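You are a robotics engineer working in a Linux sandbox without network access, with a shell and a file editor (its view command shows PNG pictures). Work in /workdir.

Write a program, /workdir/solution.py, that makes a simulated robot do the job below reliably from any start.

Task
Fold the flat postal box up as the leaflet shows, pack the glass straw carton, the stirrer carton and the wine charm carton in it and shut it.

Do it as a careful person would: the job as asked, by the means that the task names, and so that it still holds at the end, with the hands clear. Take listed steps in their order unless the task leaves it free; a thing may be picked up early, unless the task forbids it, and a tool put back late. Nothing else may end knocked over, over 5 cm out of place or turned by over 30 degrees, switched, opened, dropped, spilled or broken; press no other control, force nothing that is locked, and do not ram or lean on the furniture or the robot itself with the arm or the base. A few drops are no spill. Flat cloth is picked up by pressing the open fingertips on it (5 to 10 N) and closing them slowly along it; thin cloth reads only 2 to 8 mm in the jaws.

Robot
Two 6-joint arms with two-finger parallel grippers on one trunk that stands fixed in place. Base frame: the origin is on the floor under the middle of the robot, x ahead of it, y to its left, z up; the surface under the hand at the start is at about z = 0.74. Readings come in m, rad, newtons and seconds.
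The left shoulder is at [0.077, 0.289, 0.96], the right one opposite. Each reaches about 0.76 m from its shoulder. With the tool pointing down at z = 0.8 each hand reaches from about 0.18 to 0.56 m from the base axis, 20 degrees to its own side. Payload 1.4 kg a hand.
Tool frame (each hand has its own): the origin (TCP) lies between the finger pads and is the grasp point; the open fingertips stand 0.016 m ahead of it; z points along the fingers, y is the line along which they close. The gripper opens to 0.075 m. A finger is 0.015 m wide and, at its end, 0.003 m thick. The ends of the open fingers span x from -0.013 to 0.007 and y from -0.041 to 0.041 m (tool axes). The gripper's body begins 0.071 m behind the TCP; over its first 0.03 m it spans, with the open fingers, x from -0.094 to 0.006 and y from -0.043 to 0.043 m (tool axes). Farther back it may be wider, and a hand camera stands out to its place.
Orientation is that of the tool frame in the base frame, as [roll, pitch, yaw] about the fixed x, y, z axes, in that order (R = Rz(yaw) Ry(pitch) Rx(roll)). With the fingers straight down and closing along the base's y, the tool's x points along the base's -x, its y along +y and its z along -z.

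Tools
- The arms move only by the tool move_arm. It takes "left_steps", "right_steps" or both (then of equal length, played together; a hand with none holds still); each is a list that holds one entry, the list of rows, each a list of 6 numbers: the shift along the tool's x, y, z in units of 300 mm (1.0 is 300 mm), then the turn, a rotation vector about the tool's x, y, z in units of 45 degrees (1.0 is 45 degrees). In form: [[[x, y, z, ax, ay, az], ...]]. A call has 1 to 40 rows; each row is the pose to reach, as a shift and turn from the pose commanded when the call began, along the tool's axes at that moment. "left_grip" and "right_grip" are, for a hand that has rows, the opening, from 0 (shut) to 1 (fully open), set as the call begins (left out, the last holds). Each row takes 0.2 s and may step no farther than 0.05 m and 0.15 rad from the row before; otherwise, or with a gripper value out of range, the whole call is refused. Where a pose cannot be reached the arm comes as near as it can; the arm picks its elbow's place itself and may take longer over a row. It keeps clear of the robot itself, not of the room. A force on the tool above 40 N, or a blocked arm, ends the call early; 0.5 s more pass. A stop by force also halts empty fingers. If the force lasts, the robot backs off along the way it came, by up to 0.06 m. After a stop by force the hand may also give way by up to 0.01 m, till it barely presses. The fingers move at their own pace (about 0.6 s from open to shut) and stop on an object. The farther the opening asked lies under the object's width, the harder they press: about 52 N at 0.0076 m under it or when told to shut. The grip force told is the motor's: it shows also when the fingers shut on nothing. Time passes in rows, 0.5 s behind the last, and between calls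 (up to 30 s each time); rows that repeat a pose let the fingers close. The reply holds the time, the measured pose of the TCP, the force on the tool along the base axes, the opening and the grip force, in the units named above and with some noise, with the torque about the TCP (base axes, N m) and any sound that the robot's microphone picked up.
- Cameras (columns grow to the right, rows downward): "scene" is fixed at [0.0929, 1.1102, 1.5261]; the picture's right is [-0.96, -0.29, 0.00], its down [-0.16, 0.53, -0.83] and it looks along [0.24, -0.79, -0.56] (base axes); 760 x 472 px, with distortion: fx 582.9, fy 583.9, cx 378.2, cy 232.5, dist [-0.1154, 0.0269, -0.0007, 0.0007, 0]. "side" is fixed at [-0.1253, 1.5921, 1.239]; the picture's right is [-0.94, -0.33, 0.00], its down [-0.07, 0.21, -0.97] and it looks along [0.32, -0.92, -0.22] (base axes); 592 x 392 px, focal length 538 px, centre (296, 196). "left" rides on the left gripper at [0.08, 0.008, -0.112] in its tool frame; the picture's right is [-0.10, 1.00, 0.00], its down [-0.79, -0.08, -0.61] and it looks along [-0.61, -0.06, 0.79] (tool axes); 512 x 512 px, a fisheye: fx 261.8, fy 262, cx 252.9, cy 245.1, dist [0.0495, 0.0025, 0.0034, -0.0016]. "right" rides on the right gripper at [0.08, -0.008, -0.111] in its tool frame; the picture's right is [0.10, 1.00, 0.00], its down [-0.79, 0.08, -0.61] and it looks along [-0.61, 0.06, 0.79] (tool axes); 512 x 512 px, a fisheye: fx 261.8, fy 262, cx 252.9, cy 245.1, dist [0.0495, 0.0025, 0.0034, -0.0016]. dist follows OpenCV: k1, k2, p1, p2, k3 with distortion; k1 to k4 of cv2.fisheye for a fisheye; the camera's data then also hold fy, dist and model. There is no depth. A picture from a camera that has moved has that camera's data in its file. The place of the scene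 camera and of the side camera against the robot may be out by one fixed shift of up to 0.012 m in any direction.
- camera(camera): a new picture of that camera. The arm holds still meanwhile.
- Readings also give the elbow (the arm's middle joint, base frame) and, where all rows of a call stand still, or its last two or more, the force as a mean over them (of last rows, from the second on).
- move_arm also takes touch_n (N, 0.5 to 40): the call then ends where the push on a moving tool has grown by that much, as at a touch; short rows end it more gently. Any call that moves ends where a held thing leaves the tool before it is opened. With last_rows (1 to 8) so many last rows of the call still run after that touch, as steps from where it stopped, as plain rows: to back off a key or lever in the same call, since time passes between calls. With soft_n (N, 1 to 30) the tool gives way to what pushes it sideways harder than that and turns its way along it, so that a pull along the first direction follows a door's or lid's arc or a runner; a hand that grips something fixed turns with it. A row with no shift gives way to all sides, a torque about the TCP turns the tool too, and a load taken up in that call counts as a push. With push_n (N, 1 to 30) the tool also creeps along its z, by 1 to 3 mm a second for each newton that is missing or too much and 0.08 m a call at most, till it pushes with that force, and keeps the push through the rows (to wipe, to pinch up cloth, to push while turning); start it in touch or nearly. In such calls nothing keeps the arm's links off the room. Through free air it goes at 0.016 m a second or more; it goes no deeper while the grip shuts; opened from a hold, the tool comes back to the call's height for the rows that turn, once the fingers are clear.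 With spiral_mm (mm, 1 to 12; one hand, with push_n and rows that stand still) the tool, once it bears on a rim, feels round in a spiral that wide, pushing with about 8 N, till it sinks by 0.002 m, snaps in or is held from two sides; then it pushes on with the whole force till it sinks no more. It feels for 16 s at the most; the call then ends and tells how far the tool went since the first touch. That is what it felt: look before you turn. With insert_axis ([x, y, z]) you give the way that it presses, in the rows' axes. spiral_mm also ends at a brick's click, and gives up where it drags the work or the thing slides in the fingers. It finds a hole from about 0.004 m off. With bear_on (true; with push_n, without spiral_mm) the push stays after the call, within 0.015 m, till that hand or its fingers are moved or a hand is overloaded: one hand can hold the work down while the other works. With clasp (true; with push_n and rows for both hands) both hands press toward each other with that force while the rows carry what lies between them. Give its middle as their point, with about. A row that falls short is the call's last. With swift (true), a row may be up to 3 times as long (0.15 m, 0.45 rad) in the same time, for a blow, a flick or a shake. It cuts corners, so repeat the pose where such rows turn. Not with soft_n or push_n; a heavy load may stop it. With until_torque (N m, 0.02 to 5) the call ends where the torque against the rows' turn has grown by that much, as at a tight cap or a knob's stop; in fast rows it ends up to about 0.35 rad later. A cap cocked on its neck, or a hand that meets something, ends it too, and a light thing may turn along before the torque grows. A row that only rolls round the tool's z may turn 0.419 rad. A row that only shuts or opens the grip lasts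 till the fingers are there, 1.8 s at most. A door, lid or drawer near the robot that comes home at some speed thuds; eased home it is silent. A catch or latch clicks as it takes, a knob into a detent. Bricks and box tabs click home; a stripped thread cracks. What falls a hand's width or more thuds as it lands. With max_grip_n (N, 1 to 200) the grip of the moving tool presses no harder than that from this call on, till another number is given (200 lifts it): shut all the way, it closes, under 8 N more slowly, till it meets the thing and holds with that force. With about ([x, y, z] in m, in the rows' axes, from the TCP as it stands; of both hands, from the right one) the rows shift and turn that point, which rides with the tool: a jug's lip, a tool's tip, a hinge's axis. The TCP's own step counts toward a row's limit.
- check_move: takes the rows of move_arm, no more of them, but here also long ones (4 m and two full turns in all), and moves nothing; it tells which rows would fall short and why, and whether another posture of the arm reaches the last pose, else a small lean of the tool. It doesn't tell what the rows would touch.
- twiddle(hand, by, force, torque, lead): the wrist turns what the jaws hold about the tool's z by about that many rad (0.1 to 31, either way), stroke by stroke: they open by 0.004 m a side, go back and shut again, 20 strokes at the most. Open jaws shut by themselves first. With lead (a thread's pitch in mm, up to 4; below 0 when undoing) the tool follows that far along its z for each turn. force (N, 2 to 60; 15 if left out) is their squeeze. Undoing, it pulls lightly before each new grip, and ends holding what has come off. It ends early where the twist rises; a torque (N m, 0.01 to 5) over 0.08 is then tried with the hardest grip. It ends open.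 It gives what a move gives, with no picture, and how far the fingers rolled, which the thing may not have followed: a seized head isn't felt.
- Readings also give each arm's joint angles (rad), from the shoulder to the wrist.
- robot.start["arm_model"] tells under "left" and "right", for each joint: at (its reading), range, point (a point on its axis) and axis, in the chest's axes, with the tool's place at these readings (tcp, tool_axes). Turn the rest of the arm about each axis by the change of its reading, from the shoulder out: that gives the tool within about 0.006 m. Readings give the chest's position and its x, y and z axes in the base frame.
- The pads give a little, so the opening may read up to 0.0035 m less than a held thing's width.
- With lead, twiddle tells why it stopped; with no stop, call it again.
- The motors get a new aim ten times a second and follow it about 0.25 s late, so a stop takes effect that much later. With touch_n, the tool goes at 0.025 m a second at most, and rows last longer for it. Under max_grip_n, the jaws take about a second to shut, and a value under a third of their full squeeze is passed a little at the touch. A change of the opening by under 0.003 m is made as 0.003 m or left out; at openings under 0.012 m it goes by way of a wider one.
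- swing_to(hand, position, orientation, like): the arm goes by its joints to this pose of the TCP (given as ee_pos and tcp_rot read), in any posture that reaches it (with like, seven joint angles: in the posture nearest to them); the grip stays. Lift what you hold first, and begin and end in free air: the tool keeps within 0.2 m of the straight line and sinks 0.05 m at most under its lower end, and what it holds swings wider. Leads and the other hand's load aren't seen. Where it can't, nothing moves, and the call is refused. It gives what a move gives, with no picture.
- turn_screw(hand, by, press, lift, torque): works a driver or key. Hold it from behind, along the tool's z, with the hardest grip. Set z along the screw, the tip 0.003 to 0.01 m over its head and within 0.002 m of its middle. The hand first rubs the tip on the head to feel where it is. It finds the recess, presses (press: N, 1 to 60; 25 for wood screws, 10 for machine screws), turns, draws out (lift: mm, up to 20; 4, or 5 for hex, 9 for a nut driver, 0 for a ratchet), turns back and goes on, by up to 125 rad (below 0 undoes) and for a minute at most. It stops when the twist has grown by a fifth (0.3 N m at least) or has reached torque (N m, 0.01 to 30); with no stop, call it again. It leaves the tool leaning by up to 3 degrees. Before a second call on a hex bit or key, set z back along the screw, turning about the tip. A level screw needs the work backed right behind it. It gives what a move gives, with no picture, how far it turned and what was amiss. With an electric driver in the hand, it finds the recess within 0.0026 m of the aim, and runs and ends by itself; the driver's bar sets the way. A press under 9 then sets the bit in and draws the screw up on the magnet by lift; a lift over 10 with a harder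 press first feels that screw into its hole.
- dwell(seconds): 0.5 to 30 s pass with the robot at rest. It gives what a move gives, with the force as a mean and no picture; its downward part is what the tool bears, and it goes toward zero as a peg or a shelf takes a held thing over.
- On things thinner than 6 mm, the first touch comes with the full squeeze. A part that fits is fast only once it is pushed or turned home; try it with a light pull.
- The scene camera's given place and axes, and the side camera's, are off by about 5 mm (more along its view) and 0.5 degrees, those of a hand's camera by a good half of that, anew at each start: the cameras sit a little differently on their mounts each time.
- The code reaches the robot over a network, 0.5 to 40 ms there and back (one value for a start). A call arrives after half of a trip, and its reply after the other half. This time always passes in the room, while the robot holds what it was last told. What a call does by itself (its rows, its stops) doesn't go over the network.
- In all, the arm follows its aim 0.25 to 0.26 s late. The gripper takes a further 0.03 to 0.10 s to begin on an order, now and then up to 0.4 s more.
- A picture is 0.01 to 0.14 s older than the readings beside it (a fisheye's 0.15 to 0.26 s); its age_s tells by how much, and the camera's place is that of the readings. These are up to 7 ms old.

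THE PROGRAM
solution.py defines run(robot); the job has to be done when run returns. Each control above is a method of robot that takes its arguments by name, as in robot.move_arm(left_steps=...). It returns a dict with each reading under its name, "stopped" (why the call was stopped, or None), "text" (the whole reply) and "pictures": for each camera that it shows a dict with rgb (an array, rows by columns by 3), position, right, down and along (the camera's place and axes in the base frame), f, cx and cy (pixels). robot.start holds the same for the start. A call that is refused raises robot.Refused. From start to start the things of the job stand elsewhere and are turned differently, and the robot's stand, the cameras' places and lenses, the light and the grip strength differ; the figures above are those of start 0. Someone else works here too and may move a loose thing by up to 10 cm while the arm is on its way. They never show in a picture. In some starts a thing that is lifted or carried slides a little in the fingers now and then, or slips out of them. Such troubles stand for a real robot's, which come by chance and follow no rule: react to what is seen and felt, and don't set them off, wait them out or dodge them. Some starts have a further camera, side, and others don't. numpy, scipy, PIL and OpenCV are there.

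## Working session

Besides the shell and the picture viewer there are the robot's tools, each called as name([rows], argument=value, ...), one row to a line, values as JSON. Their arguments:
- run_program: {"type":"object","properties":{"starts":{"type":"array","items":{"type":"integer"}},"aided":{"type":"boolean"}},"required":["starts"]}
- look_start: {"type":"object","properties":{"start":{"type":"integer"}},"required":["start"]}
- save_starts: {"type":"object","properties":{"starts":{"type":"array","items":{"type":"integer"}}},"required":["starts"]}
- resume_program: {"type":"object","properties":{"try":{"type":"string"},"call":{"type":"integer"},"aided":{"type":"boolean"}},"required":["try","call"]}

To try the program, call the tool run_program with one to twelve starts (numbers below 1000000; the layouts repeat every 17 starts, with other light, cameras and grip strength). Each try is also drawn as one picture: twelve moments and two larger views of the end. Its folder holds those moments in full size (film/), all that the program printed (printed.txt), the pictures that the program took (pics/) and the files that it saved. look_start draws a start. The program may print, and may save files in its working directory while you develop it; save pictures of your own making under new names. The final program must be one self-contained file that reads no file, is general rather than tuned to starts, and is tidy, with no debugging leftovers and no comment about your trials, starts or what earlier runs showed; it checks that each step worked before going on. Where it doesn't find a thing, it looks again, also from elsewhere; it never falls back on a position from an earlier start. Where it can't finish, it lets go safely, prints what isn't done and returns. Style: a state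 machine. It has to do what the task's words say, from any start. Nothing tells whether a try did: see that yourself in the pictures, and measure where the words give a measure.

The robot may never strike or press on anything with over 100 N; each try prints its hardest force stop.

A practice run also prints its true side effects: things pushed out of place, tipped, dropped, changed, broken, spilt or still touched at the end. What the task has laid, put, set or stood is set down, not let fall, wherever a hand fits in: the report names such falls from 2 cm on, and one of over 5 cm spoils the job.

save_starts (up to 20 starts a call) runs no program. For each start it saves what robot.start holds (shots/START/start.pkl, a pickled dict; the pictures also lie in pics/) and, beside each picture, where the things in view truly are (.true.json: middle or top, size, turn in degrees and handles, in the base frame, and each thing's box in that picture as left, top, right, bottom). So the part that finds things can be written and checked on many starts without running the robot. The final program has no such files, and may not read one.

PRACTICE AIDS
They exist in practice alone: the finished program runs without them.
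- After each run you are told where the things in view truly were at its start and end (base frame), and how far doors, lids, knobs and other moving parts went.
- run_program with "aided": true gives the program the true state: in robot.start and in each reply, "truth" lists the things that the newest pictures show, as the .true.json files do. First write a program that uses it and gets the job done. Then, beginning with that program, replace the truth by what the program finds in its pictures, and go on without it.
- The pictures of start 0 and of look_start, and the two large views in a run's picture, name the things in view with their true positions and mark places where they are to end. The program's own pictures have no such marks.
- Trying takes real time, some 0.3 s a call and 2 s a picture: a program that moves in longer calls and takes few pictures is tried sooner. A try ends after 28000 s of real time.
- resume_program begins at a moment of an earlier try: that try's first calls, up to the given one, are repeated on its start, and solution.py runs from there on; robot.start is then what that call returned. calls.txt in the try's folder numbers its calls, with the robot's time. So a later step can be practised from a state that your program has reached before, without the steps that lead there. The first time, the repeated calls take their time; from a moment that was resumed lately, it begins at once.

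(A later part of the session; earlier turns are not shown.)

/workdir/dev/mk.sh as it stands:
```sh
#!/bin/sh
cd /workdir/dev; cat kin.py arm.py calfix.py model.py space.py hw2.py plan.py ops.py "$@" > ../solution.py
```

```bash
cd /workdir/src; ls; wc -l *.py | tail -80; cat mk.sh
```

```text
a_geometry.py
aid.py
aid_old.py
b_arm.py
c_box.py
cv.py
d1_camera.py
d2_edges.py
d3_tracker.py
d4_scene.py
d_room.py
e2_eyes.py
e_motion.py
f_planner.py
forces.py
g_steps.py
h_job.py
ld.py
lg.py
mk.sh
mont.py
odd.py
off.py
p.py
rec.py
rp.py
stub.py
sub.py
t0.py
t1.py
t10.py
t11.py
t12.py
t13.py
t14.py
t15.py
t16.py
t17.py
t18.py
t19.py
t2.py
t20.py
t21.py
t22.py
t23.py
t24.py
t25.py
t26.py
t27.py
t28.py
t29.py
t3.py
t30.py
t4.py
t40.py
t41.py
t42.py
t43.py
t5.py
t6.py
t7.py
t8.py
t9.py
tab.py
tr.py
truth.py
v1.py
v10.py
v11.py
v12.py
v13.py
v14.py
v15.py
v16.py
v17.py
v18.py
v2.py
v20.py
v21.py
v22.py
v23.py
v24.py
v25.py
v26.py
v27.py
v28.py
v29.py
v3.py
v30.py
v31.py
v31.sh
v32.py
v33.py
v34.py
v35.py
v36.py
v37.py
v38.py
v39.py
v4.py
v40.py
v41.py
v42.py
v43.py
v44.py
v45.py
v46.py
v47.py
v48.py
v49.py
v5.py
v6.py
v7.py
v8.py
v9.py
variants.py
voff.py
x.py
     6 t18.py
    10 t19.py
    11 t2.py
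    32 t20.py
    12 t21.py
     5 t22.py
     9 t23.py
    11 t24.py
    21 t25.py
    11 t26.py
    17 t27.py
     7 t28.py
     7 t29.py
     9 t3.py
    15 t30.py
    16 t4.py
    11 t40.py
    15 t41.py
    15 t42.py
     9 t43.py
     9 t5.py
    22 t6.py
    11 t7.py
     8 t8.py
    14 t9.py
     6 tab.py
    20 tr.py
    19 truth.py
     3 v1.py
     5 v10.py
    37 v11.py
     6 v12.py
     8 v13.py
    11 v14.py
    12 v15.py
     8 v16.py
    12 v17.py
    19 v18.py
     7 v2.py
     9 v20.py
    13 v21.py
    12 v22.py
    11 v23.py
    23 v24.py
    14 v25.py
    22 v26.py
    15 v27.py
    13 v28.py
    23 v29.py
    12 v3.py
    23 v30.py
    38 v31.py
    12 v32.py
    13 v33.py
     9 v34.py
    18 v35.py
    23 v36.py
     4 v37.py
    23 v38.py
     9 v39.py
    22 v4.py
    17 v40.py
    16 v41.py
    20 v42.py
    15 v43.py
    14 v44.py
    17 v45.py
    31 v46.py
    15 v47.py
    31 v48.py
    26 v49.py
    34 v5.py
    22 v6.py
     8 v7.py
    12 v8.py
     7 v9.py
     5 variants.py
    40 voff.py
     8 x.py
  4676 total
#!/bin/sh
# mk.sh [extra dev files]
cd /workdir/src
python3 - "$@" <<'P'
import sys
parts='a_geometry b_arm c_box d1_camera d2_edges d3_tracker d_room d4_scene e_motion f_planner g_steps e2_eyes h_job'.split()
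text='\n\n\n'.join(open(f).read().strip('\n') for f in [p+'.py' for p in parts]+sys.argv[1:])+'\n'
compile(text,'solution.py','exec'); open('../solution.py','w').write(text)
P
```

```bash
cd /workdir/src; cat d2_edges.py d3_tracker.py
```

```text
# ======================================================================== the box's edges in a picture

CUT, FOLD, SLOT = range(3)
Pieces = namedtuple('Pieces', 'panel parent sort middle half')


def _pieces():
    """Short straight pieces of the blank's cut edges, creases and slots; each runs clockwise round its panel."""
    def on_crease(name, ends):
        return np.abs((ends - PANELS[name].crease) @ cross(UP, PANELS[name].axis)).max() < 0.0002

    lines = [('floor', SLOT, np.array([[-0.0699, 0.057 * side - 0.013, 0], [-0.0699, 0.057 * side + 0.013, 0]]))
             for side in (1, -1)]
    for name, panel in PANELS.items():
        corners = np.c_[panel.outline, np.zeros(len(panel.outline))]
        if cv2.contourArea(np.float32(panel.outline), True) > 0:
            corners = corners[::-1]
        for ends in np.stack([corners, np.roll(corners, -1, 0)], 1):
            if not any(on_crease(child, ends) for child in HINGES if PANELS[child].parent == name):
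                lines.append((name, FOLD if panel.parent and on_crease(name, ends) else CUT, ends))
    rows = []
    for name, sort, (a, b) in lines:
        count = int(norm(b - a) / 0.015 + 0.6)
        rows += [(NUMBER[name], NUMBER[PANELS[name].parent or name], sort,
                  a + (b - a) * (k + 0.5) / count + UP * CARD / 2, (b - a) / count / 2) for k in range(count)]
    return Pieces(*map(np.array, zip(*rows)))


def _blank():
    """For each millimetre of the flat blank, the number of its panel."""
    numbers = np.full((700, 700), -1, np.int16)
    for number, panel in enumerate(PANELS.values()):
        cv2.fillPoly(numbers, [np.int32((panel.outline[:, ::-1] * 1000 + 350) * 8)], number, shift=3)
    return numbers


PIECES, BLANK = _pieces(), _blank()


def cast(eye, rays, poses):
    """How far rays (states, n, 3) go till they meet a panel (states, panels, 4, 4), and which one that is."""
    axes = poses[..., :3, :3]
    eyes, rays = (eye - poses[..., None, :3, 3]) @ axes, rays[:, None] @ axes
    reach = (CARD / 2 - eyes[..., 2]) / (rays[..., 2] + 1e-12)
    cells = np.clip((eyes[..., :2] + rays[..., :2] * reach[..., None]) * 1000 + 350.5, 0, len(BLANK) - 1).astype(int)
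    reach[(BLANK[cells[..., 0], cells[..., 1]] != np.arange(len(PANELS))[:, None]) | (reach < 0)] = np.inf
    return reach.min(1), reach.argmin(1)


DAYLIGHT = np.array([0.77, 0.19, 1])
RIM_BAND, SLIT, CREASE, CONTRAST, PLAIN = range(5)

# For each look of an edge, how much the cues speak for it (as log odds). The columns: the change of shade as it is
# expected, and either way; the changes of redness and of depth of colour; darkness; ripple; and a constant.
EVIDENCE = np.array([[0.0, 0.0, 1.13, 0.0, 0.8, 1.09, -1.84],
                     [0.0, 0.0, 0.0, 0.0, 1.6, 0.0, -1.01],
                     [0.0, 0.0, 0.0, 0.0, 1.2, 0.0, -0.87],
                     [1.67, 0.0, 0.0, 0.29, 0.0, 0.0, -2.09],
                     [0.0, 1.63, 0.79, 0.0, 0.0, -0.64, -1.45]])


def shade_of(normals):
    return np.log(0.37 + 0.63 * np.maximum(normals @ DAYLIGHT, 0))


def tolerant(odds, sigma=0):
    """Log odds that allow for a piece being hidden by something unforeseen, or lying some pixels aside."""
    ratios = np.exp(np.minimum(odds, 3.5))
    return np.log(0.15 + 0.85 * (ndimage.gaussian_filter1d(ratios, sigma) if sigma else ratios))


class Edges:
    """The pieces that a view would show of the box in some states (states, panels, 4, 4), and how they would look."""

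    def __init__(self, view, poses, chosen=slice(None)):
        panel, parent, sort, middle, half = (column[chosen] for column in PIECES)
        own = poses[:, panel]
        middle, half = apply(own, middle[:, None])[..., 0, :], (own[..., :3, :3] @ half[..., None])[..., 0]
        normal, other = own[..., :3, 2], poses[:, parent][..., :3, 2]
        outward, back, distance = unit(cross(normal, half)), unit(view.eye - middle), norm(view.eye - middle)
        across = unit(cross(back, half))
        across *= np.sign(dot(across, outward))[..., None]

        def beside(offset):
            """The normal of the face that is seen there, its distance from the piece's panel, and if it is wood."""
            rays = unit(middle + across * offset - view.eye)
            reach, met = cast(view.eye, rays, poses)
            normals, wood = np.take_along_axis(poses[..., :3, 2], met[..., None], 1), reach > 9
            normals = np.where(wood[..., None], UP, normals * -np.sign(dot(normals, rays))[..., None])
            return normals, np.abs(dot(view.eye + rays * np.minimum(reach, 9)[..., None] - middle, normal)), wood

        (near, near_gap, near_wood), (far, far_gap, far_wood) = beside(-0.0028), beside(0.0028)
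        flush = (dot(near, far) > 0.985) & (np.maximum(near_gap, far_gap) < 0.002)
        contrast, wood = shade_of(far) - shade_of(near), far_wood * 1 - near_wood
        band = (sort == CUT) & (dot(outward, back) > 0.1) & ~flush
        face_on = band & (dot(outward, back) > 0.5)
        look = np.select([face_on, np.abs(contrast) > 0.3, (sort == FOLD) & (wood == 0), flush, band],
                         [RIM_BAND, CONTRAST, CREASE, SLIT, RIM_BAND], PLAIN)
        width = np.select([look == CREASE, band, sort == SLOT], [0.005, CARD * dot(outward, back), 0.004], 0.0015)

        # The line that shows lies on one of the card's faces; a cut face is dark, and joins the darker side.
        hollow = np.where(np.minimum(dot(normal, back), dot(other, back)) > 0, 1, -1)
        corner = (normal + other) * (hollow / np.maximum(1 + dot(normal, other), 0.8))[..., None]
        face = np.sign(dot(normal, back)) * np.where(band, -np.sign(contrast) * (look == CONTRAST), 1)
        point = middle + np.where((sort == FOLD)[:, None], corner, normal * face[..., None]) * CARD / 2

        seen = (cast(view.eye, unit(point - view.eye), poses)[0] > norm(point - view.eye) - 0.002)
        seen &= flush | (sort != SLOT)
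        self.view, (self.state, number) = view, np.nonzero(seen)
        self.piece, self.point, self.look = np.arange(len(PIECES.panel))[chosen][number], point[seen], look[seen]
        self.contrast, self.wood = np.clip(contrast[seen] / 0.4, -1, 1), wood[seen]
        self.pixel = view.project(self.point)
        self.along = view.project(self.point + half[seen]) - self.pixel
        sideways = view.project(self.point + across[seen] * 0.001) - self.pixel
        self.normal = unit(self.along[:, ::-1] * [1, -1] + 1e-9)
        self.normal *= np.sign(dot(self.normal, sideways))[:, None]
        self.weight = np.minimum(norm(self.along) / 4.5, 1) * (view.slopes_at(self.pixel)[:, -1] > 0.99)
        self.sigma = (width * view.focus[0] / distance)[seen] * 0.45

    def cues(self, offsets):
        """The cues (pieces, offsets, cues) with the pieces shifted sideways by some pixels, and where they hold."""
        pixels = self.pixel[:, None] + self.normal[:, None] * offsets[:, None]
        values = self.view.slopes_at(pixels + np.multiply.outer([-0.8, -0.4, 0, 0.4, 0.8], self.along[:, None]))
        x, y = np.float32(self.normal.T[..., None])
        ripple = np.abs(values[..., 0] * y - values[..., 1] * x).mean(0)
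        values = values.mean(0)
        shade, red, depth = (values[..., k] * x + values[..., k + 1] * y for k in (0, 2, 4))
        shares = [np.interp(self.sigma, SCALES, row)[:, None] for row in np.eye(3)]
        dark = sum(share * (values[..., k] * x * x + 2 * values[..., k + 1] * x * y + values[..., k + 2] * y * y)
                   for k, share in zip((6, 9, 12), shares))
        contrast, wood = self.contrast[:, None], self.wood[:, None] * (1 - np.abs(self.contrast[:, None]))
        dark /= np.where(self.look == CREASE, 0.008, 0.03)[:, None]
        cues = [np.arcsinh(shade / 0.03) * contrast, np.arcsinh(np.abs(shade) / 0.015), np.arcsinh(red / 0.006) * wood,
                np.arcsinh(depth / 0.025) * -contrast, np.arcsinh(dark), np.arcsinh(ripple / 0.015), 1 + 0 * shade]
        return np.stack(cues, -1), values[..., 15] > 0.99

    def odds(self, offsets):
        """The log odds (pieces, offsets) that a piece lies so many pixels aside; 0 where the picture does not tell."""
        cues, valid = self.cues(offsets)
        return (cues @ EVIDENCE[self.look][..., None])[..., 0] * valid

    def score(self):
        """The log odds that each piece lies where it is expected, give or take a pixel."""
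        return tolerant(self.odds(np.array([-1, 0, 1])).max(1) - 0.3) * self.weight

    def levers(self):
        """How many pixels each piece moves sideways for a twist (shift, turn about the base's origin)."""
        slopes = dot(self.view.project(self.point + np.eye(3)[:, None] * 1e-4) - self.pixel, self.normal).T / 1e-4
        return np.hstack([slopes, cross(self.point, slopes)])


# ======================================================================== tracking the box
# One state holds the box's place, its angles, the faults of both arms, and a picture's own error of pose.

PLACE, ANGLES, WOBBLE = slice(0, 3), slice(3, 17), slice(53, 59)
FAULTS = {'left': slice(17, 35), 'right': slice(35, 53)}
ANGLE = {name: 3 + number for number, name in enumerate(HINGES)}
CARRIES = np.array([[name in with_children(parent) for parent in ['floor'] * 3 + HINGES] for name in PANELS])
RANGES = {'top': (-4, 190, 2), 'back': (-2, 96, 1), 'lid': (-12, 100, 1), 'flap': (-4, 112, 2),
          **dict.fromkeys(EARS, (-60, 135, 2))}
HAND_WOBBLE, FIXED_WOBBLE = np.repeat([0.0005, 0.002], 3), np.repeat([0.009, 0.009], 3)
DRIFT = np.r_[[0.4] * 3, [1] * 3, [0.4] * 3, np.zeros(9)] * 1e-3
ROUGHLY = (0.022, 0.022, 6)
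FAIR_QUALITY = 0.3

Match = namedtuple('Match', 'view pose belief support amount')


class Belief(namedtuple('Belief', 'state covariance')):
    def loosened(self, index, spread):
        extra = np.zeros(len(self.state))
        extra[index] = np.square(spread)
        return Belief(self.state, self.covariance + np.diag(extra))

    def reset(self, index, value, spread):
        state, covariance = self.state.copy(), self.covariance.copy()
        state[index], covariance[index], covariance[:, index] = value, 0, 0
        return Belief(state, covariance).loosened(index, spread)


def angles_in(state):
    return dict(zip(HINGES, state[ANGLES]))


def poses_in(state):
    return on_table(state[PLACE]) @ panel_poses(angles_in(state))


def camera_pose(view, state):
    correction = view.arm.camera_correction(state[FAULTS[view.name]]) if view.arm else np.eye(4)
    return correction @ view.given @ nudge(state[WOBBLE])


def bent(name, angle):
    """The angles for a hinge. The narrow top of the front wall cannot be seen apart from the inner wall."""
    top = min(0.7 * angle, 82)
    return {'top': top, 'inner': angle - top} if name == 'top' else {name: angle}


def peaks(offsets, odds, window):
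    """For each piece, the offset and height of its best peak within about that window."""
    rows = np.arange(len(odds))
    best = (odds - 0.5 * (offsets / window) ** 2)[:, 1:-1].argmax(1) + 1
    for _ in range(3):
        best = np.clip(best + np.argmax([odds[rows, best + k] - 1e-6 * k * k for k in (-1, 0, 1)], 0) - 1,
                       1, len(offsets) - 2)
    before, top, after = (odds[rows, best + k] for k in (-1, 0, 1))
    return offsets[best] + np.clip((before - after) / np.minimum(before - 2 * top + after, -1e-6) / 2, -1, 1), top


def support(*matches):
    return sum(match.support for match in matches)


def quality(*matches):
    """The mean log odds of the pieces that were in view, drawn toward 0 where these are few."""
    return support(*matches) / (sum(match.amount for match in matches) + 20)


class Tracker:
    """Fits the model of the box to the edges in pictures, and learns the arms' faults as it does so.

    `doubts` holds the expected angles of the hinges that have to be seen anew, `before` their last known ones,
    `fixed` the hinges that cannot turn any more, and `views` what has been seen since the box was last handled.
    """

    def __init__(self, arms):
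        self.arms, self.lost = arms, False
        self.doubts, self.before, self.fixed, self.views = {}, {}, set(), []
        spread = np.r_[np.ones(3), np.full(14, 0.15), FAULT_SPREAD, FAULT_SPREAD, np.ones(6)]
        self.belief = Belief(np.r_[np.zeros(17), USUAL_FAULTS, USUAL_FAULTS, np.zeros(6)], np.diag(spread ** 2))
        self.usual_quality = defaultdict(lambda: 2 * FAIR_QUALITY)
        self.random = np.random.default_rng(0)

    # ---- what the hands have done

    def put(self, place):
        self.belief, self.views = self.belief.reset(PLACE, place, [0.006, 0.006, 2]), []

    def assume(self, angles, spread=3):
        for name, angle in angles.items():
            self.belief = self.belief.reset(ANGLE[name], angle, spread)

    def fix(self, angles):
        self.assume(angles, 0.4)
        self.fixed.update(angles)

    def expect(self, angles):
        """The box has been handled, and these hinges should have come to rest at about these angles."""
        known = angles_in(self.belief.state)
        raised = [ANGLE[name] for name in HINGES if abs(known[name]) > 3 and name not in self.fixed]
        self.belief, self.views = self.belief.loosened(PLACE, [0.004, 0.004, 1]).loosened(raised, 1.5), []
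        self.before = {**known, **{name: self.before[name] for name in self.doubts}}
        for name, angle in angles.items():
            if name not in self.fixed:
                self.doubts[name] = angle
                self.assume(bent(name, angle))

    # ---- one view

    def twists(self, view, state):
        """For each part of the state, how it moves the panels that it carries, or the world before the camera."""
        twists = np.zeros((len(state), 6))
        twists[0, :3], twists[1, :3] = X, Y
        for index, (panel, matrix) in enumerate(zip(PANELS.values(), poses_in(state)), 2):
            point, axis = (panel.crease, panel.axis) if panel.parent else (NOTHING, UP)
            turn = np.radians(matrix[:3, :3] @ axis)
            twists[index] = np.r_[cross(apply(matrix, point), turn), turn]
        back = inverse(camera_pose(view, state))
        for index in np.r_[FAULTS.get(view.name, WOBBLE), WOBBLE]:
            change = camera_pose(view, state + np.eye(len(state))[index] * 1e-6) @ back
            twists[index] = -1e6 * change[[0, 1, 2, 2, 0, 1], [3, 3, 3, 1, 2, 0]]
        return twists

    def edges(self, view, state, twists):
        """The edges of all panels whose angle is not in doubt, and how they move with the state."""
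        unsure = CARRIES[:, [ANGLE[name] for name in self.doubts]].any(1)
        edges = Edges(view.moved_to(camera_pose(view, state)), poses_in(state)[None], ~unsure[PIECES.panel])
        slopes = edges.levers() @ twists.T
        slopes[:, :ANGLES.stop] *= CARRIES[PIECES.panel[edges.piece]]
        return edges, slopes

    def climb(self, edges, slopes, reach):
        """Among steps of about 1 along each column of `slopes`, the one that brings the pieces on the most edges."""
        odds, rows = edges.odds(np.arange(-reach, reach + 1)), np.arange(len(slopes))
        mean, root = np.zeros(slopes.shape[1]), np.eye(slopes.shape[1])
        for _ in range(5):
            steps = mean + self.random.standard_normal((500, len(mean))) @ root.T
            blurred = tolerant(odds, max(0.25 * np.median(norm(slopes @ root)), 0.8))
            columns = np.clip(np.rint(steps @ slopes.T).astype(int) + reach, 0, 2 * reach)
            best = steps[np.argsort(0.5 * dot(steps, steps) - 0.5 * blurred[rows, columns] @ edges.weight)[:40]]
            mean, root = best[:12].mean(0), np.linalg.cholesky(0.8 * np.cov(best.T) + 0.08 * root @ root.T)
        return mean

    def match(self, view, belief):
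        """The belief that comes of fitting a view, beside what was believed before."""
        state, covariance = belief.reset(WOBBLE, 0, HAND_WOBBLE if view.arm else FIXED_WOBBLE)
        root, twists, step = np.linalg.cholesky(covariance), self.twists(view, state), np.zeros(len(state))
        for share in (1, 0.35, 0.12):
            edges, slopes = self.edges(view, state + root @ step, twists)
            slopes = (slopes @ root * share) * (edges.weight > 0)[:, None]
            spread = np.percentile(np.r_[norm(slopes), 0], 90)
            if spread < 1.5:
                break
            main = np.linalg.eigh(slopes.T @ slopes)[1][:, -8:]
            step += main @ self.climb(edges, slopes @ main, int(min(3 * spread, 55)) + 2) * share
        offsets = np.arange(-6., 7)
        for window in (2.5, 1.5, 1.2):
            edges, slopes = self.edges(view, state + root @ step, twists)
            slopes, (found, heights) = slopes @ root, peaks(offsets, edges.odds(offsets), window)
            wanted = found + slopes @ step
            for _ in range(4):
                misses = (wanted - slopes @ step) / window
                weights = edges.weight * np.clip(heights / 2, 0, 1) / (1 + misses ** 2) ** 2
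                information = np.eye(len(root)) + slopes.T @ (slopes * weights[:, None])
                step = np.linalg.solve(information, slopes.T @ (weights * wanted))
        belief = Belief(state + root @ step, root @ np.linalg.solve(information, root.T))
        edges, _ = self.edges(view, belief.state, twists)
        return Match(view, edges.view.pose, belief, edges.score().sum(), edges.weight.sum())

    def accept(self, match):
        self.belief, match.view.pose = match.belief, match.pose
        self.views = self.views[-6:] + [match.view]
        self.usual_quality[match.view.name] += 0.2 * (quality(match) - self.usual_quality[match.view.name])
        for hand, arm in self.arms.items():
            arm.faults = self.belief.state[FAULTS[hand]]

    def follow(self, view):
        """Take in a hand's view; returns whether it shows the box about where it was thought to be."""
        belief = self.belief.loosened(FAULTS[view.name], DRIFT)
        match, shifted = self.match(view, belief), self.match(view, belief.loosened(PLACE, ROUGHLY))
        if shifted.support > 1.15 * match.support + 10:
            match, self.views = shifted, []
        if quality(match) < max(FAIR_QUALITY, 0.45 * self.usual_quality[view.name]):
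            return False
        self.accept(match)
        return True

    # ---- several views

    def places_of_card(self, views, count):
        """The places at which the box would cover the most of what has the colour of card."""
        cells = np.argwhere(BLANK[::30, ::30] >= 0) * 30
        flat = np.c_[cells / 1000 - 0.35, np.zeros(len(cells))]
        card = apply(panel_poses(angles_in(self.belief.state))[BLANK[tuple(cells.T)]], flat[:, None])[:, 0]
        wood = np.mgrid[-0.3:0.4:0.025, -0.25:0.25:0.025, :1].reshape(3, -1).T
        wood = wood[np.abs(cdist(wood[:, :2], card[:, :2]).min(1) - 0.04) < 0.012]
        weights = np.r_[np.full(len(card), 1 / len(card)), np.full(len(wood), -1 / len(wood))]
        places = np.mgrid[0.24:0.66:0.02, -0.2:0.5:0.02, -180:180:10].reshape(3, -1).T
        ratings = np.zeros(len(places))
        for view, some in product(views, np.array_split(np.arange(len(places)), 40)):
            pixels = view.project(apply(on_table(places[some]), np.vstack([card, wood])))
            ratings[some] += sample(view.cardness, pixels) @ weights
        for _ in range(count):
            place = places[ratings.argmax()]
            ratings[effort(place, places) < 0.042] = -np.inf
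            yield place

    def chain(self, views, belief):
        """Matches of all the views, each of which builds on the better ones."""
        if not views:
            return []
        match = max((self.match(view, belief) for view in views), key=quality)
        others = [view for view in views if view is not match.view]
        return [match] + self.chain(others, match.belief if quality(match) > FAIR_QUALITY else belief)

    def adopt(self, matches):
        """Accept those of a chain that are good, if they are good enough to tell that this is the box."""
        if quality(matches[0]) < 2 * FAIR_QUALITY and quality(*matches) < FAIR_QUALITY:
            return False
        self.views, self.lost = [], False
        for match in matches:
            if quality(match) > FAIR_QUALITY:
                self.accept(match)
            else:
                match.view.pose = camera_pose(match.view, self.belief.reset(WOBBLE, 0, 0).state)
        return True

    def best_chain(self, views, beliefs):
        """The one of the beliefs that the views bear out best, and its chain."""
        return max(((belief, self.chain(views, belief)) for belief in beliefs), key=lambda pair: support(*pair[1]))

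    def search(self, views):
        """Look for the box all over the table, then try the poses that look alike; returns whether it was found."""
        beliefs = [self.belief.reset(PLACE, self.belief.state[PLACE], [0.005, 0.005, 1])]
        beliefs += [self.belief.reset(PLACE, place, ROUGHLY) for place in self.places_of_card(views, 14)]
        if self.doubts:
            hinges, angles = [ANGLE[name] for name in self.doubts], [self.before[name] for name in self.doubts]
            unturned = self.belief.reset(hinges, angles, 3)
            beliefs += [unturned.reset(PLACE, belief.state[PLACE], ROUGHLY) for belief in beliefs[:6]]
        belief, matches = self.best_chain(views, beliefs)
        found = on_table(matches[0].belief.state[PLACE])
        alike = [belief.reset(PLACE, place_of(found @ pose(X * shift, about(UP, turn))), ROUGHLY)
                 for shift, turn in product((0, -0.055, 0.055), range(0, 360, 90))]
        return self.adopt(self.best_chain(views, [belief] + alike)[1])

    def calibrate(self, views):
        """Work out the arms' faults anew, from views all round the box; returns whether they fit."""
        belief = self.belief
        for index in FAULTS.values():
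            belief = belief.reset(index, USUAL_FAULTS, FAULT_SPREAD)
        beliefs = [belief.reset(PLACE, belief.state[PLACE] + [0, 0, turn], ROUGHLY) for turn in (0, 180)]
        return self.adopt(self.best_chain(views, beliefs)[1])

    def scan(self, name):
        """The likeliest angle of a hinge that is in doubt, and the chance that it lies within a few degrees."""
        carried, state = CARRIES[:, ANGLE[name]], self.belief.state
        loose = CARRIES[:, [ANGLE[other] for other in self.doubts if other != name and carried[NUMBER[other]]]].any(1)
        loose = loose[np.where(PIECES.sort == FOLD, PIECES.parent, PIECES.panel)]
        tried = np.arange(*RANGES.get(name, (-4, 135, 2)))
        poses = on_table(state[PLACE]) @ [panel_poses({**angles_in(state), **bent(name, angle)}) for angle in tried]
        odds = np.log(0.01 + np.exp(-0.5 * ((tried - self.doubts[name]) / 5) ** 2))
        moving = carried[PIECES.panel] & ~((PIECES.panel == NUMBER[name]) & (PIECES.sort == FOLD))
        for view in self.views:
            edges = Edges(view, poses, moving)
            scores = 0.6 * edges.score()
            own, others = (np.bincount(edges.state, scores * (loose[edges.piece] == kind), len(tried))
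                           for kind in (False, True))
            odds += np.logaddexp(own + np.logaddexp(others, 0), -3)
        chances = np.exp(odds - odds.max())
        near = np.abs(tried - tried[odds.argmax()]) < 5
        return np.average(tried[near], weights=chances[near]), chances[near].sum() / chances.sum()

    def resolve(self, least_chance):
        """Settle the doubts of which the views make sure enough, from the floor outward."""
        for name in HINGES:
            if name in self.doubts and PANELS[name].parent not in self.doubts:
                angle, chance = self.scan(name)
                if chance >= least_chance:
                    self.assume(bent(name, angle), 2)
                    del self.doubts[name]
```

```bash
cd /workdir/src; cat h_job.py
```

```text
# ======================================================================== the job

UNDONE = {'survey': 'the blank was not found', 'fold_sides': 'the sides are not folded up',
          'fold_ears': 'the ears are not folded in', 'fold_front': 'the front wall is not rolled over the ears',
          'latch_front': 'its tabs are not home', 'fold_wings': "the lid's wings are not folded",
          'fold_back': 'the back wall is not raised', 'fold_flap': "the lid's flap is not folded",
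          'pack': 'the cartons are not all packed', 'shut': 'the lid is not shut', 'check_lid': 'the lid is not shut',
          'reopen': 'the lid is not shut', 'finish': 'the hands are not clear'}
LATCHED = {**dict.fromkeys(SIDES + EARS[:2], 90), 'front': 90, 'top': 87, 'inner': 93}
SPRUNG, AJAR, SHUT = (dict(zip(('back', 'lid', 'flap'), row)) for row in ((44, 46, 80), (86, 78, 94), (88, 93, 87)))
LIFTED = 17.5       # from this angle on, a fingertip gets under the edge of a side or a wing


class Job:
    """The state machine. Each state checks what is seen, does one step if need be, and names the next state."""

    def __init__(self, robot):
        self.scene = Scene(robot.start)
        self.hands = Hands(robot, self.scene)
        self.eyes = Eyes(self.hands, self.scene)
        self.tracker, self.tries, self.troubles = self.scene.tracker, Counter(), Counter()
        self.stage, self.last_step, self.handled, self.lid_went_down = self.survey, None, (), False

    @property
    def angles(self):
        return self.scene.angles

    # ---- the states

    def survey(self):
        self.eyes.survey()
        return self.fold_sides

    def fold_sides(self):
        waiting = [name for name in SIDES if self.angles[name] < 84]
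        if not waiting:
            return self.fold_ears
        name = max(waiting, key=self.ease) if len(waiting) > 1 else waiting[0]
        step = self.lift_edge if self.too_low(name) else self.sweep
        step(name)
        return self.fold_sides

    def fold_ears(self):
        for name in EARS:
            if self.angles[name] < 88:
                self.bend(name, partial(ear_bending, name))
                return self.fold_ears
        return self.fold_front

    def fold_front(self):
        if self.angles['front'] > 80 and self.angles['top'] + self.angles['inner'] > 165:
            return self.latch_front
        if self.angles['front'] < 9:
            self.bend('front', front_tipping)
        else:
            self.roll_front()
        return self.fold_front

    def latch_front(self):
        if self.last_step != 'seating the front wall':
            self.seat_front()
        elif self.hands.heard.count('click') >= 2:
            self.tracker.fix(LATCHED)
            return self.fold_wings
        elif self.tries['clamping the front wall'] >= 3:
            print('The front wall stands, but its two tabs were not both heard to click home.')
            return self.fold_wings
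        else:
            self.clamp_front()
        return self.fold_front

    def fold_wings(self):
        for name in WINGS:
            if self.angles[name] < 90:
                step = self.lift_edge if self.too_low(name) else self.sweep
                step(name)
                return self.fold_wings
        return self.fold_back

    def fold_back(self):
        if self.angles['back'] > 25:
            return self.fold_flap
        self.raise_back()
        return self.fold_back

    def fold_flap(self):
        if self.angles['flap'] > 75:
            return self.pack
        self.bend('flap', flap_bending)
        return self.fold_flap

    def pack(self):
        for carton in self.scene.cartons:
            if carton.berth is None:
                self.pack_carton(carton)
                return self.pack
        return self.shut

    def shut(self):
        self.shut_lid()
        return self.check_lid

    def check_lid(self):
        """The lid is shut if it was felt to go all the way down and is seen to stay there."""
        self.tracker.assume(SPRUNG)
        if self.eyes.sees_into_box():
            self.review(SPRUNG)
            return self.reopen
        self.tracker.assume(AJAR)
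        self.review(SHUT if self.lid_went_down else {})
        return self.finish if self.lid_went_down and self.angles['back'] + self.angles['lid'] > 173 else self.shut

    def reopen(self):
        """Straighten the lid, and lay those cartons anew that are long enough to be in the flap's way."""
        if self.angles['lid'] > 35:
            self.raise_back()
            return self.reopen
        for carton in self.scene.others(None):
            if carton.size[0] > 0.1:
                carton.berth = None
        return self.fold_flap

    def finish(self):
        for hand in SIDE:
            self.hands.park(hand)

    def recover(self):
        """Let go, get clear and see anew what the last step has done."""
        self.get_clear()
        if self.stage not in (self.survey, self.check_lid):
            angles = {**self.angles, 'top': self.angles['top'] + self.angles['inner']}
            self.tracker.expect({name: angles[name] for name in self.handled})
            if self.tracker.lost:
                self.eyes.find_box()
            self.eyes.inspect()
        self.handled = ()
        return self.stage

    def give_up(self):
        undone = list(UNDONE)[list(UNDONE).index(self.stage.__name__):]
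        with suppress(Trouble):
            self.get_clear()
            self.finish()
            undone.remove('finish')
        if undone:
            print('Not done:', '; '.join(dict.fromkeys(UNDONE[name] for name in undone)) + '.')

    def run(self):
        state = self.survey
        while state:
            if state.__name__ in UNDONE:
                self.stage = state
            try:
                state = state()
            except Trouble as trouble:
                print(f'In state {state.__name__}: {trouble}.')
                self.troubles[self.stage.__name__] += 1
                hopeless = isinstance(trouble, Hopeless) or self.troubles[self.stage.__name__] > 10
                state = self.give_up if hopeless else self.recover

    # ---- what all steps share

    def count(self, what, most):
        self.tries[what] += 1
        if self.tries[what] > most:
            raise Hopeless(f'{what} did not work')

    def too_low(self, name):
        """Whether a panel's edge has to be lifted further before a finger gets under it."""
        if self.last_step == f'folding {name}':
            return self.angles[name] < LIFTED + 9
        return self.angles[name] < LIFTED - 0.8 * max(self.tries[f'lifting {name}'] - 3, 0)

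    def begin(self, what, most, make_step, handled):
        """Plan a step and take up its stances; returns the plan, the working hand and its path."""
        self.count(what, most)
        plan = self.prepare(make_step)
        hand, path = self.engage(plan)
        self.last_step, self.handled = what, handled
        return plan, hand, path

    def get_clear(self):
        """Set down what is carried, let go of the card and draw the hands back from it."""
        scene, hands = self.scene, self.hands
        for hand, arm in scene.arms.items():
            if scene.carried and arm.grip == 0 and abs(arm.opening - scene.carried.carton.size[1]) < 0.006:
                self.put_back(hand)
            to_card = panel_gaps(gripper_balls(arm.tool, arm.opening), scene.panels).min()
            if to_card < 0.03 or arm.point[2] < TABLE + 0.05:
                way = way_of(arm.tool)
                hands.move({hand: [way.shifted(UP * 0.002)]})
                if arm.opening > arm.grip + 0.001 or arm.opening > 0.03:
                    hands.grip(hand, min(arm.opening + 0.022, WIDE))
                hands.move({hand: [way.withdrawn(0.03), way.withdrawn(0.04).shifted(UP * 0.05)]}, step=0.015)
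        if scene.carried:
            scene.carried.carton.pose, scene.carried = None, None

    def prepare(self, make_step):
        """Plan a step; slide the box to a better place first if it cannot be done well where the box lies."""
        for slides_left in (3, 2, 1, 0):
            step = make_step(self.angles)
            plan = step.plan(self.scene.box, self.scene.room)
            worth = plan.score - 4 * effort(step.home, place_of(self.scene.box)) if plan else -np.inf
            if worth > 0.7 or not slides_left or not self.relocate(step, worth + 0.4):
                break
        if not plan:
            raise Trouble('the arms do not reach the box')
        return plan

    def relocate(self, step, least):
        """Bring the box toward a place where the step is worth at least so much; returns whether there is a way to."""
        grips = self.handles()
        if not grips and self.stage != self.fold_sides:
            return False
        places = better_place(step, Ground(self.scene, turning=bool(grips)), least)
        choices = grips or Choices(floor_holds([((0.05, 0), 0)], 10, {}, self.angles), self.angles)
        slide = None if places is None else best_slide(choices, places, self.scene)
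        if slide:
            self.count('sliding the box', 30)
            move = self.slide if grips else self.drag
            move(*slide)
        return bool(slide)

    def hover(self, stance):
        """Go to the first stop of a stance and look from there; returns its path for what was seen."""
        first = next(iter(stance.path(self.scene).values()))[0]
        self.hands.travel(stance.hand, first.way, first.opening)
        self.eyes.confirm(stance.hand)
        return stance.path(self.scene)

    def engage(self, plan):
        """Set the holding hand on the box, if there is one, and bring the working one over its work."""
        if plan.holder:
            self.hands.park(plan.worker.hand)
            self.hands.press(plan.holder.hand, self.hover(plan.holder)['hold'][0].way)
        else:
            self.hands.park(OTHER[plan.worker.hand])
        return plan.worker.hand, self.hover(plan.worker)

    def release(self, plan, expected):
        """Take the holding hand off, and see to what angles the panels have sprung back."""
        if plan.holder:
            self.hands.lift(plan.holder.hand)
        self.review(expected)

    def review(self, expected):
        self.handled = ()
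        self.tracker.expect(expected)
        self.eyes.inspect()

    def take(self, hand, path, force=200):
        self.hands.move({hand: ways_of(path['near'])}, step=0.012)
        self.hands.grip(hand, 0, force)
        if not 0.0008 < self.hands[hand].opening < 0.005:
            raise Trouble('the jaws missed the card')

    def let_go(self, hand, path):
        self.hands.move({hand: ways_of(path['ease'])}, step=0.012)
        self.hands.grip(hand, path['ease'][0].opening)
        self.hands.move({hand: ways_of(path['leave'])}, step=0.015)

    # ---- the steps

    def handles(self):
        """The grips by which the box can be slid from where it lies, or None."""
        names = [name for name in SIDES if self.angles[name] > LIFTED - 3]
        grips = names and handle_grips(names, self.angles)
        return grips if grips and grips.best(self.scene.box, self.scene.room) > -np.inf else None

    def ease(self, name):
        """How well a side can be lifted and folded where the blank lies, and how far it has come."""
        steps = edge_lifting(name, self.angles), sweeping(name, {**self.angles, name: max(self.angles[name], 20)})
        plans = [step.plan(self.scene.box, self.scene.room) for step in steps]
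        progress = min(self.angles[name], 20) / 20 - self.tries[f'folding {name}']
        return sum(plan.score if plan else -1 for plan in plans) + progress

    def drag(self, stance, places):
        """Take the blank along by the friction of the fingertips on its floor."""
        hand, path = self.engage(Plan(0, stance, None))
        way, start = path['hold'][0].way, place_of(self.scene.box)
        shifts = (places - start) * [1, 1, 0]
        self.hands.press(hand, way)
        try:
            self.hands.move({hand: [way.adjusted(shift, 4 * unit(shifts[-1])) for shift in shifts[1:]]}, step=0.008)
        finally:
            self.tracker.put(start + (self.hands[hand].point - way.point) * [1, 1, 0])
        self.hands.lift(hand)
        self.review({})

    def slide(self, stance, places):
        """Take the box along by a side."""
        hand, path = self.engage(Plan(0, stance, None))
        self.take(hand, path)
        name, grip = stance.option.detail, path['work'][-1].way.shifted().within(inverse(self.scene.box))
        ways, self.handled = [grip.within(box) for box in on_table(places)], [name]
        try:
            self.hands.move({hand: [way.shifted(UP * 0.003) for way in ways] + ways[-1:]}, step=0.015, turn=0.08)
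        finally:
            self.tracker.put(place_of(self.hands[hand].tool @ inverse(grip.tool)))
        self.let_go(hand, stance.path(self.scene))
        self.review({name: path['leave'][0].angles[name]})

    def lift_edge(self, name):
        plan, hand, _ = self.begin(f'lifting {name}', 14, partial(edge_lifting, name), [name])
        hands, lift, rest = self.hands, plan.worker.option.detail, max(self.angles[name], 0)

        def way(*arguments, **more):
            return lift.way(inside, *arguments, **more).within(self.scene.box)

        inside = lift.inside(0.069, rest)
        above = [way(-2.4, WIDE).shifted(UP * height) for height in (0.012, 0.005, 0.001)]
        hands.move({hand: above + [way(-2.4, WIDE, 2, -1), way(-2.4, WIDE, 14, -2)]})
        hands.grip(hand, 0, 5)
        if hands[hand].opening > 0.05:
            inside = lift.inside(hands[hand].opening, rest)
            for count, (angle, roll, opening, up) in enumerate(lift.rows(inside, rest)):
                pull = np.interp(angle, [25, 50], [6, 1.8])
                hands.move({hand: [way(roll, opening, 24 * plan.worker.share, up, pull)]}, {hand: 0},
                           max_grip_n=11 + 0.4 * (count % 2))
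                if hands[hand].opening < opening - 0.012:
                    hands.grip(hand, 0.9 * WIDE)
                    break
            else:
                hands.wait(3)
        else:
            angle, roll = rest, -2.4
            hands.move({hand: [way(roll, WIDE)]})
        hands.move({hand: [way(roll, WIDE, 3)]}, {hand: WIDE}, max_grip_n=200)
        hands.move({hand: [way(roll, WIDE), way(roll / 2, WIDE).shifted(UP * 0.06)]})
        self.release(plan, {name: max(rest_after(angle), rest)})

    def sweep(self, name):
        plan, hand, path = self.begin(f'folding {name}', 5, partial(sweeping, name), with_children(name))
        hands, expected = self.hands, {part: self.angles[part] for part in with_children(name)}
        hands.move({hand: ways_of(path['near'], path['work'][:1])}, step=0.008)
        if not hands.push_round(hand, path['work'], name):
            hands.lift(hand)
        else:
            if path['bear']:
                self.bear_down(hand, name, ways_of(path['bear']))
            else:
                hands.wait(6)
            free_at = 90 if name in SIDES else 80
            back = [stop.way.shifted() for stop in path['work'][-2::-1] if stop.angles[name] > free_at]
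            hands.move({hand: back + [back[-1].shifted(UP * 0.06)]})
            expected = {**dict.fromkeys(expected, -37), name: 91 if name in SIDES else 96}
        self.release(plan, expected)

    def bear_down(self, hand, name, ways):
        """Keep a side folded over for a while, with the force that keeps the fingertip on the last way."""
        crease, outward, _, _ = hinge(name, {})

        def angle(point):
            lever = apply(inverse(self.scene.box), point) - crease
            return azimuth([lever @ outward, lever[2]]) % 360

        share, end = 0.9, self.hands.time + 11
        self.hands.move({hand: ways[:1]}, step=0.008)
        while self.hands.time < end:
            self.hands.move({hand: [ways[-1].pushing(ways[-1].force * share)]})
            share = np.clip(share + 0.04 * (angle(ways[-1].point) + 3 - angle(self.hands[hand].point)), 0.3, 1.25)

    def bend(self, name, make_step):
        plan, hand, path = self.begin(f'bending {name}', 6, make_step, [name])
        self.take(hand, path)
        self.hands.move({hand: ways_of(path['work'])}, step=0.012, turn=0.08)
        self.hands.wait(8)
        self.let_go(hand, path)
        self.release(plan, {name: path['leave'][0].angles[name]})

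    def roll_front(self):
        plan, hand, path = self.begin('rolling the front wall', 4, rolling, ['front', 'top'])
        hands = self.hands
        hands.heard = ''
        for stop in path['near'] + path['work']:
            hands.move({hand: [stop.way]}, {hand: stop.opening}, step=0.008)
        hands.follow(hand, path['roll'], lambda stop: (0 if stop.way.torque.any() else 0.025, 0.008, 0.025), 0.005)
        last, box = path['roll'][-1].way.within(inverse(self.scene.box)), self.scene.box

        def astride(opening):
            at = TIP - Y * np.sign(last.axes[0, 1]) * opening / 2
            return Way([-0.0781, last.point[1], 0.007], last.axes, -UP * 3, at).within(box)

        hands.move({hand: [astride(0.04)]}, step=0.005)
        hands.lift(plan.holder.hand, 0.02)
        hands.park(plan.holder.hand)
        for opening in (0.03, 0.02, 0.012):
            hands.move({hand: [astride(opening)]}, {hand: opening}, step=0.005)
        self.tracker.put(place_of(box) + box[:3, 0] * 0.005)
        self.squeeze_front(hand)

    def clamp_front(self):
        _, hand, path = self.begin('clamping the front wall', 5, clamping, ['front', 'top'])
        self.hands.move({hand: ways_of(path['near'], path['work'])}, step=0.012)
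        self.squeeze_front(hand)

    def squeeze_front(self, hand):
        """Squeeze the inner wall's tabs over their slots, then stroke the wall down in a light grip till they click."""
        hands, arm = self.hands, self.hands[hand]
        for _ in range(4):
            hands.grip(hand, 0, 32)
            all_layers = 0.006 < arm.opening < 0.013
            hands.grip(hand, 0.0135)
            way = Way([*arm.point[:2], TABLE + 0.013], arm.way.axes, at=arm.way.at)
            hands.move({hand: [way]})
            hands.grip(hand, 0, 12)
            hands.move({hand: [way.pushing(-UP * 18)]})
            hands.move({hand: [way.shifted(arm.point - way.point)]})
            if hands.heard.count('click') >= 2 or not all_layers:
                break
        hands.grip(hand, 0.05)
        hands.lift(hand, 0.085)
        self.see_front(all_layers)

    def seat_front(self):
        _, hand, path = self.begin('seating the front wall', 8, seating, ['front'])
        self.hands.press(hand, path['hold'][0].way)
        self.hands.wait(2)
        self.hands.lift(hand)
        self.see_front(True)

    def see_front(self, rolled):
        """See how the front wall stands; `rolled` tells that the inner wall should be hanging behind it."""
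        if rolled:
            self.tracker.assume({'top': 86, 'inner': 94, 'ear_lf': 90, 'ear_rf': 90}, 1)
            self.review({'front': 90})
        if not rolled or self.angles['front'] < 80:
            self.review({'front': 50, 'top': 90, 'ear_lf': 95, 'ear_rf': 95})

    def raise_back(self):
        plan, hand, path = self.begin('raising the back wall', 5, back_raising, ['back', 'lid'])
        self.take(hand, path, 12)
        self.hands.push_round(hand, path['work'], 'back', step=0.015, keep=0.8, most=4)
        self.hands.wait(6)
        self.let_go(hand, path)
        self.release(plan, {'back': max(self.angles['back'], 33), 'lid': path['leave'][0].angles['lid']})

    def carton_grips(self, carton):
        """The hand that takes a carton best, and its grips with their merits."""
        choices, best = picking(carton, self.scene), (-np.inf, None, [])
        for hand in SIDE if choices else ():
            fits = choices.fits(hand, self.scene.box, self.scene.room, 30)
            scores = rating(fits.merits, fits.rooms) - 1.5
            if scores.max(initial=-np.inf) > best[0]:
                grips = [choices.options[number].detail for number in fits.numbers]
                best = scores.max(), hand, list(zip(grips, scores))
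        return best[1:]

    def pack_carton(self, carton):
        """Take a carton to its slot. One that has fallen into the box stays there if it cannot be taken."""
        scene, hands, what = self.scene, self.hands, f'packing the {carton.name}'
        self.count(what, 8)
        if carton.pose is None:
            self.eyes.find_carton(carton)
        hand, grips = self.carton_grips(carton)
        if scene.in_box(carton) and (not grips or self.tries[what] > 4):
            carton.berth = inverse(scene.box) @ carton.pose
            return
        if not grips:
            carton.pose = None
            raise Trouble(f'no hand reaches the {carton.name}')
        plan = self.prepare(partial(placing, hand, carton, grips, scene.bed(carton)))
        grip, opening = plan.worker.option.detail
        self.pick(hand, carton, grip, opening)
        hands.travel(hand, plan.worker.path(scene)['hover'][0].way)
        self.eyes.confirm(hand)
        goal = plan.worker.path(scene)['work'][-1].way.tool @ inverse(grip.tool)
        self.set_down(hand, goal, scene.box[:3, :3] @ PAST_EARS)
        carton.berth = inverse(scene.box) @ carton.pose
        self.eyes.check_packed()

    def pick(self, hand, carton, grip, opening):
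        hands = self.hands
        hands.park(OTHER[hand])
        hands.travel(hand, grip.within(carton.pose).shifted(UP * 0.08), opening)
        self.eyes.confirm_carton(hand, carton, self.tries[f'packing the {carton.name}'] < 4)
        way = grip.within(carton.pose)
        hands.move({hand: [way.shifted(UP * 0.03), way.shifted(UP * 0.012)]})
        hands.move({hand: [way]}, step=0.004)
        if hands[hand].point[2] > way.point[2] + 0.009:
            carton.pose = None
            raise Trouble(f'the fingers have not come down beside the {carton.name}')
        hands.grip(hand, 0, 20)
        if abs(hands[hand].opening - carton.size[1]) > 0.005:
            carton.pose = None
            raise Trouble(f'the jaws missed the {carton.name}')
        self.scene.pick_up(carton, grip)
        hands.move({hand: [way.shifted(UP * 0.01), way.shifted(UP * 0.08)]}, step=0.015)

    def set_down(self, hand, goal, aside=NOTHING):
        """Lower the carried carton to that pose till it rests, and let it go."""
        scene, hands, carton = self.scene, self.hands, self.scene.carried.carton
        for phase in ('near', 'work'):
            scene.see_grip(*self.eyes.views(hand))
            stops = lowering_stops(scene.carried.grip.within(goal), aside, 0, {})
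            stops = [stop for stop in stops if stop.phase == phase]
            hands.follow(hand, stops, lambda stop: (0.011, 0.011, 0.004))
            if hands[hand].point[2] > stops[-1].way.point[2] + 0.012:
                raise Trouble(f'the {carton.name} has caught on something')
        way = hands[hand].way
        hands.move({hand: [way.pushing(-UP * 3)]})
        carton.pose, scene.carried = goal, None
        hands.grip(hand, carton.size[1] + 0.005)
        hands.move({hand: [way.shifted(UP * 0.03), way.shifted(UP * 0.08)]}, step=0.012)

    def put_back(self, hand):
        carton, grip, _ = self.scene.carried
        self.hands.move({hand: [way_of(self.hands[hand].tool).shifted(UP * 0.04)]})
        self.hands.travel(hand, grip.within(carton.pose).shifted(UP * 0.08))
        self.set_down(hand, carton.pose)
        self.scene.note_cartons()

    def shut_lid(self):
        """Push the lid down. If something stops it, prod the flap inward, so that the lid springs open again."""
        def lead(*shifts):
            hands.move({guide: [on_rim.shifted(self.scene.box[:3, :3] @ [x, 0, z]) for x, z in shifts]}, step=0.01)

        hands = self.hands
        for hand in SIDE:
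            hands.grip(hand, max(hands[hand].grip, 0.022))
        plan, hand, path = self.begin('shutting the lid', 4, shutting, SHUT)
        self.stage, self.lid_went_down = self.check_lid, False
        guide, on_rim, last = plan.holder.hand, hands[plan.holder.hand].way, path['alone'][-1].way
        hands.move({hand: ways_of(path['near'], path['work'][:1])}, step=0.008)
        hands.follow(hand, path['work'][1:], lambda stop: (0.012, 0.01, 0.012), 0.01)
        hands.follow(hand, path['tuck'], lambda stop: (0.012, 0.01, 0.025))
        lead((0, 0), (0, 0.004), (-0.02, 0.01), (-0.06, 0.04))
        hands.follow(hand, path['alone'], lambda stop: (0.012, 0.01, 0.025))
        hands.move({hand: [last.pushing(-UP * 9)]})
        hands.wait(5)
        self.lid_went_down = hands[hand].point[2] < last.point[2] - 0.002
        hands.lift(hand, 0.1)
        if not self.lid_went_down:
            self.tracker.assume(SPRUNG)
            hands.park(hand)
            lead((-0.02, 0.012), (0.02, 0.012), (0.035, 0.08), (-0.02, 0.09))


def run(robot):
    Job(robot).run()
```

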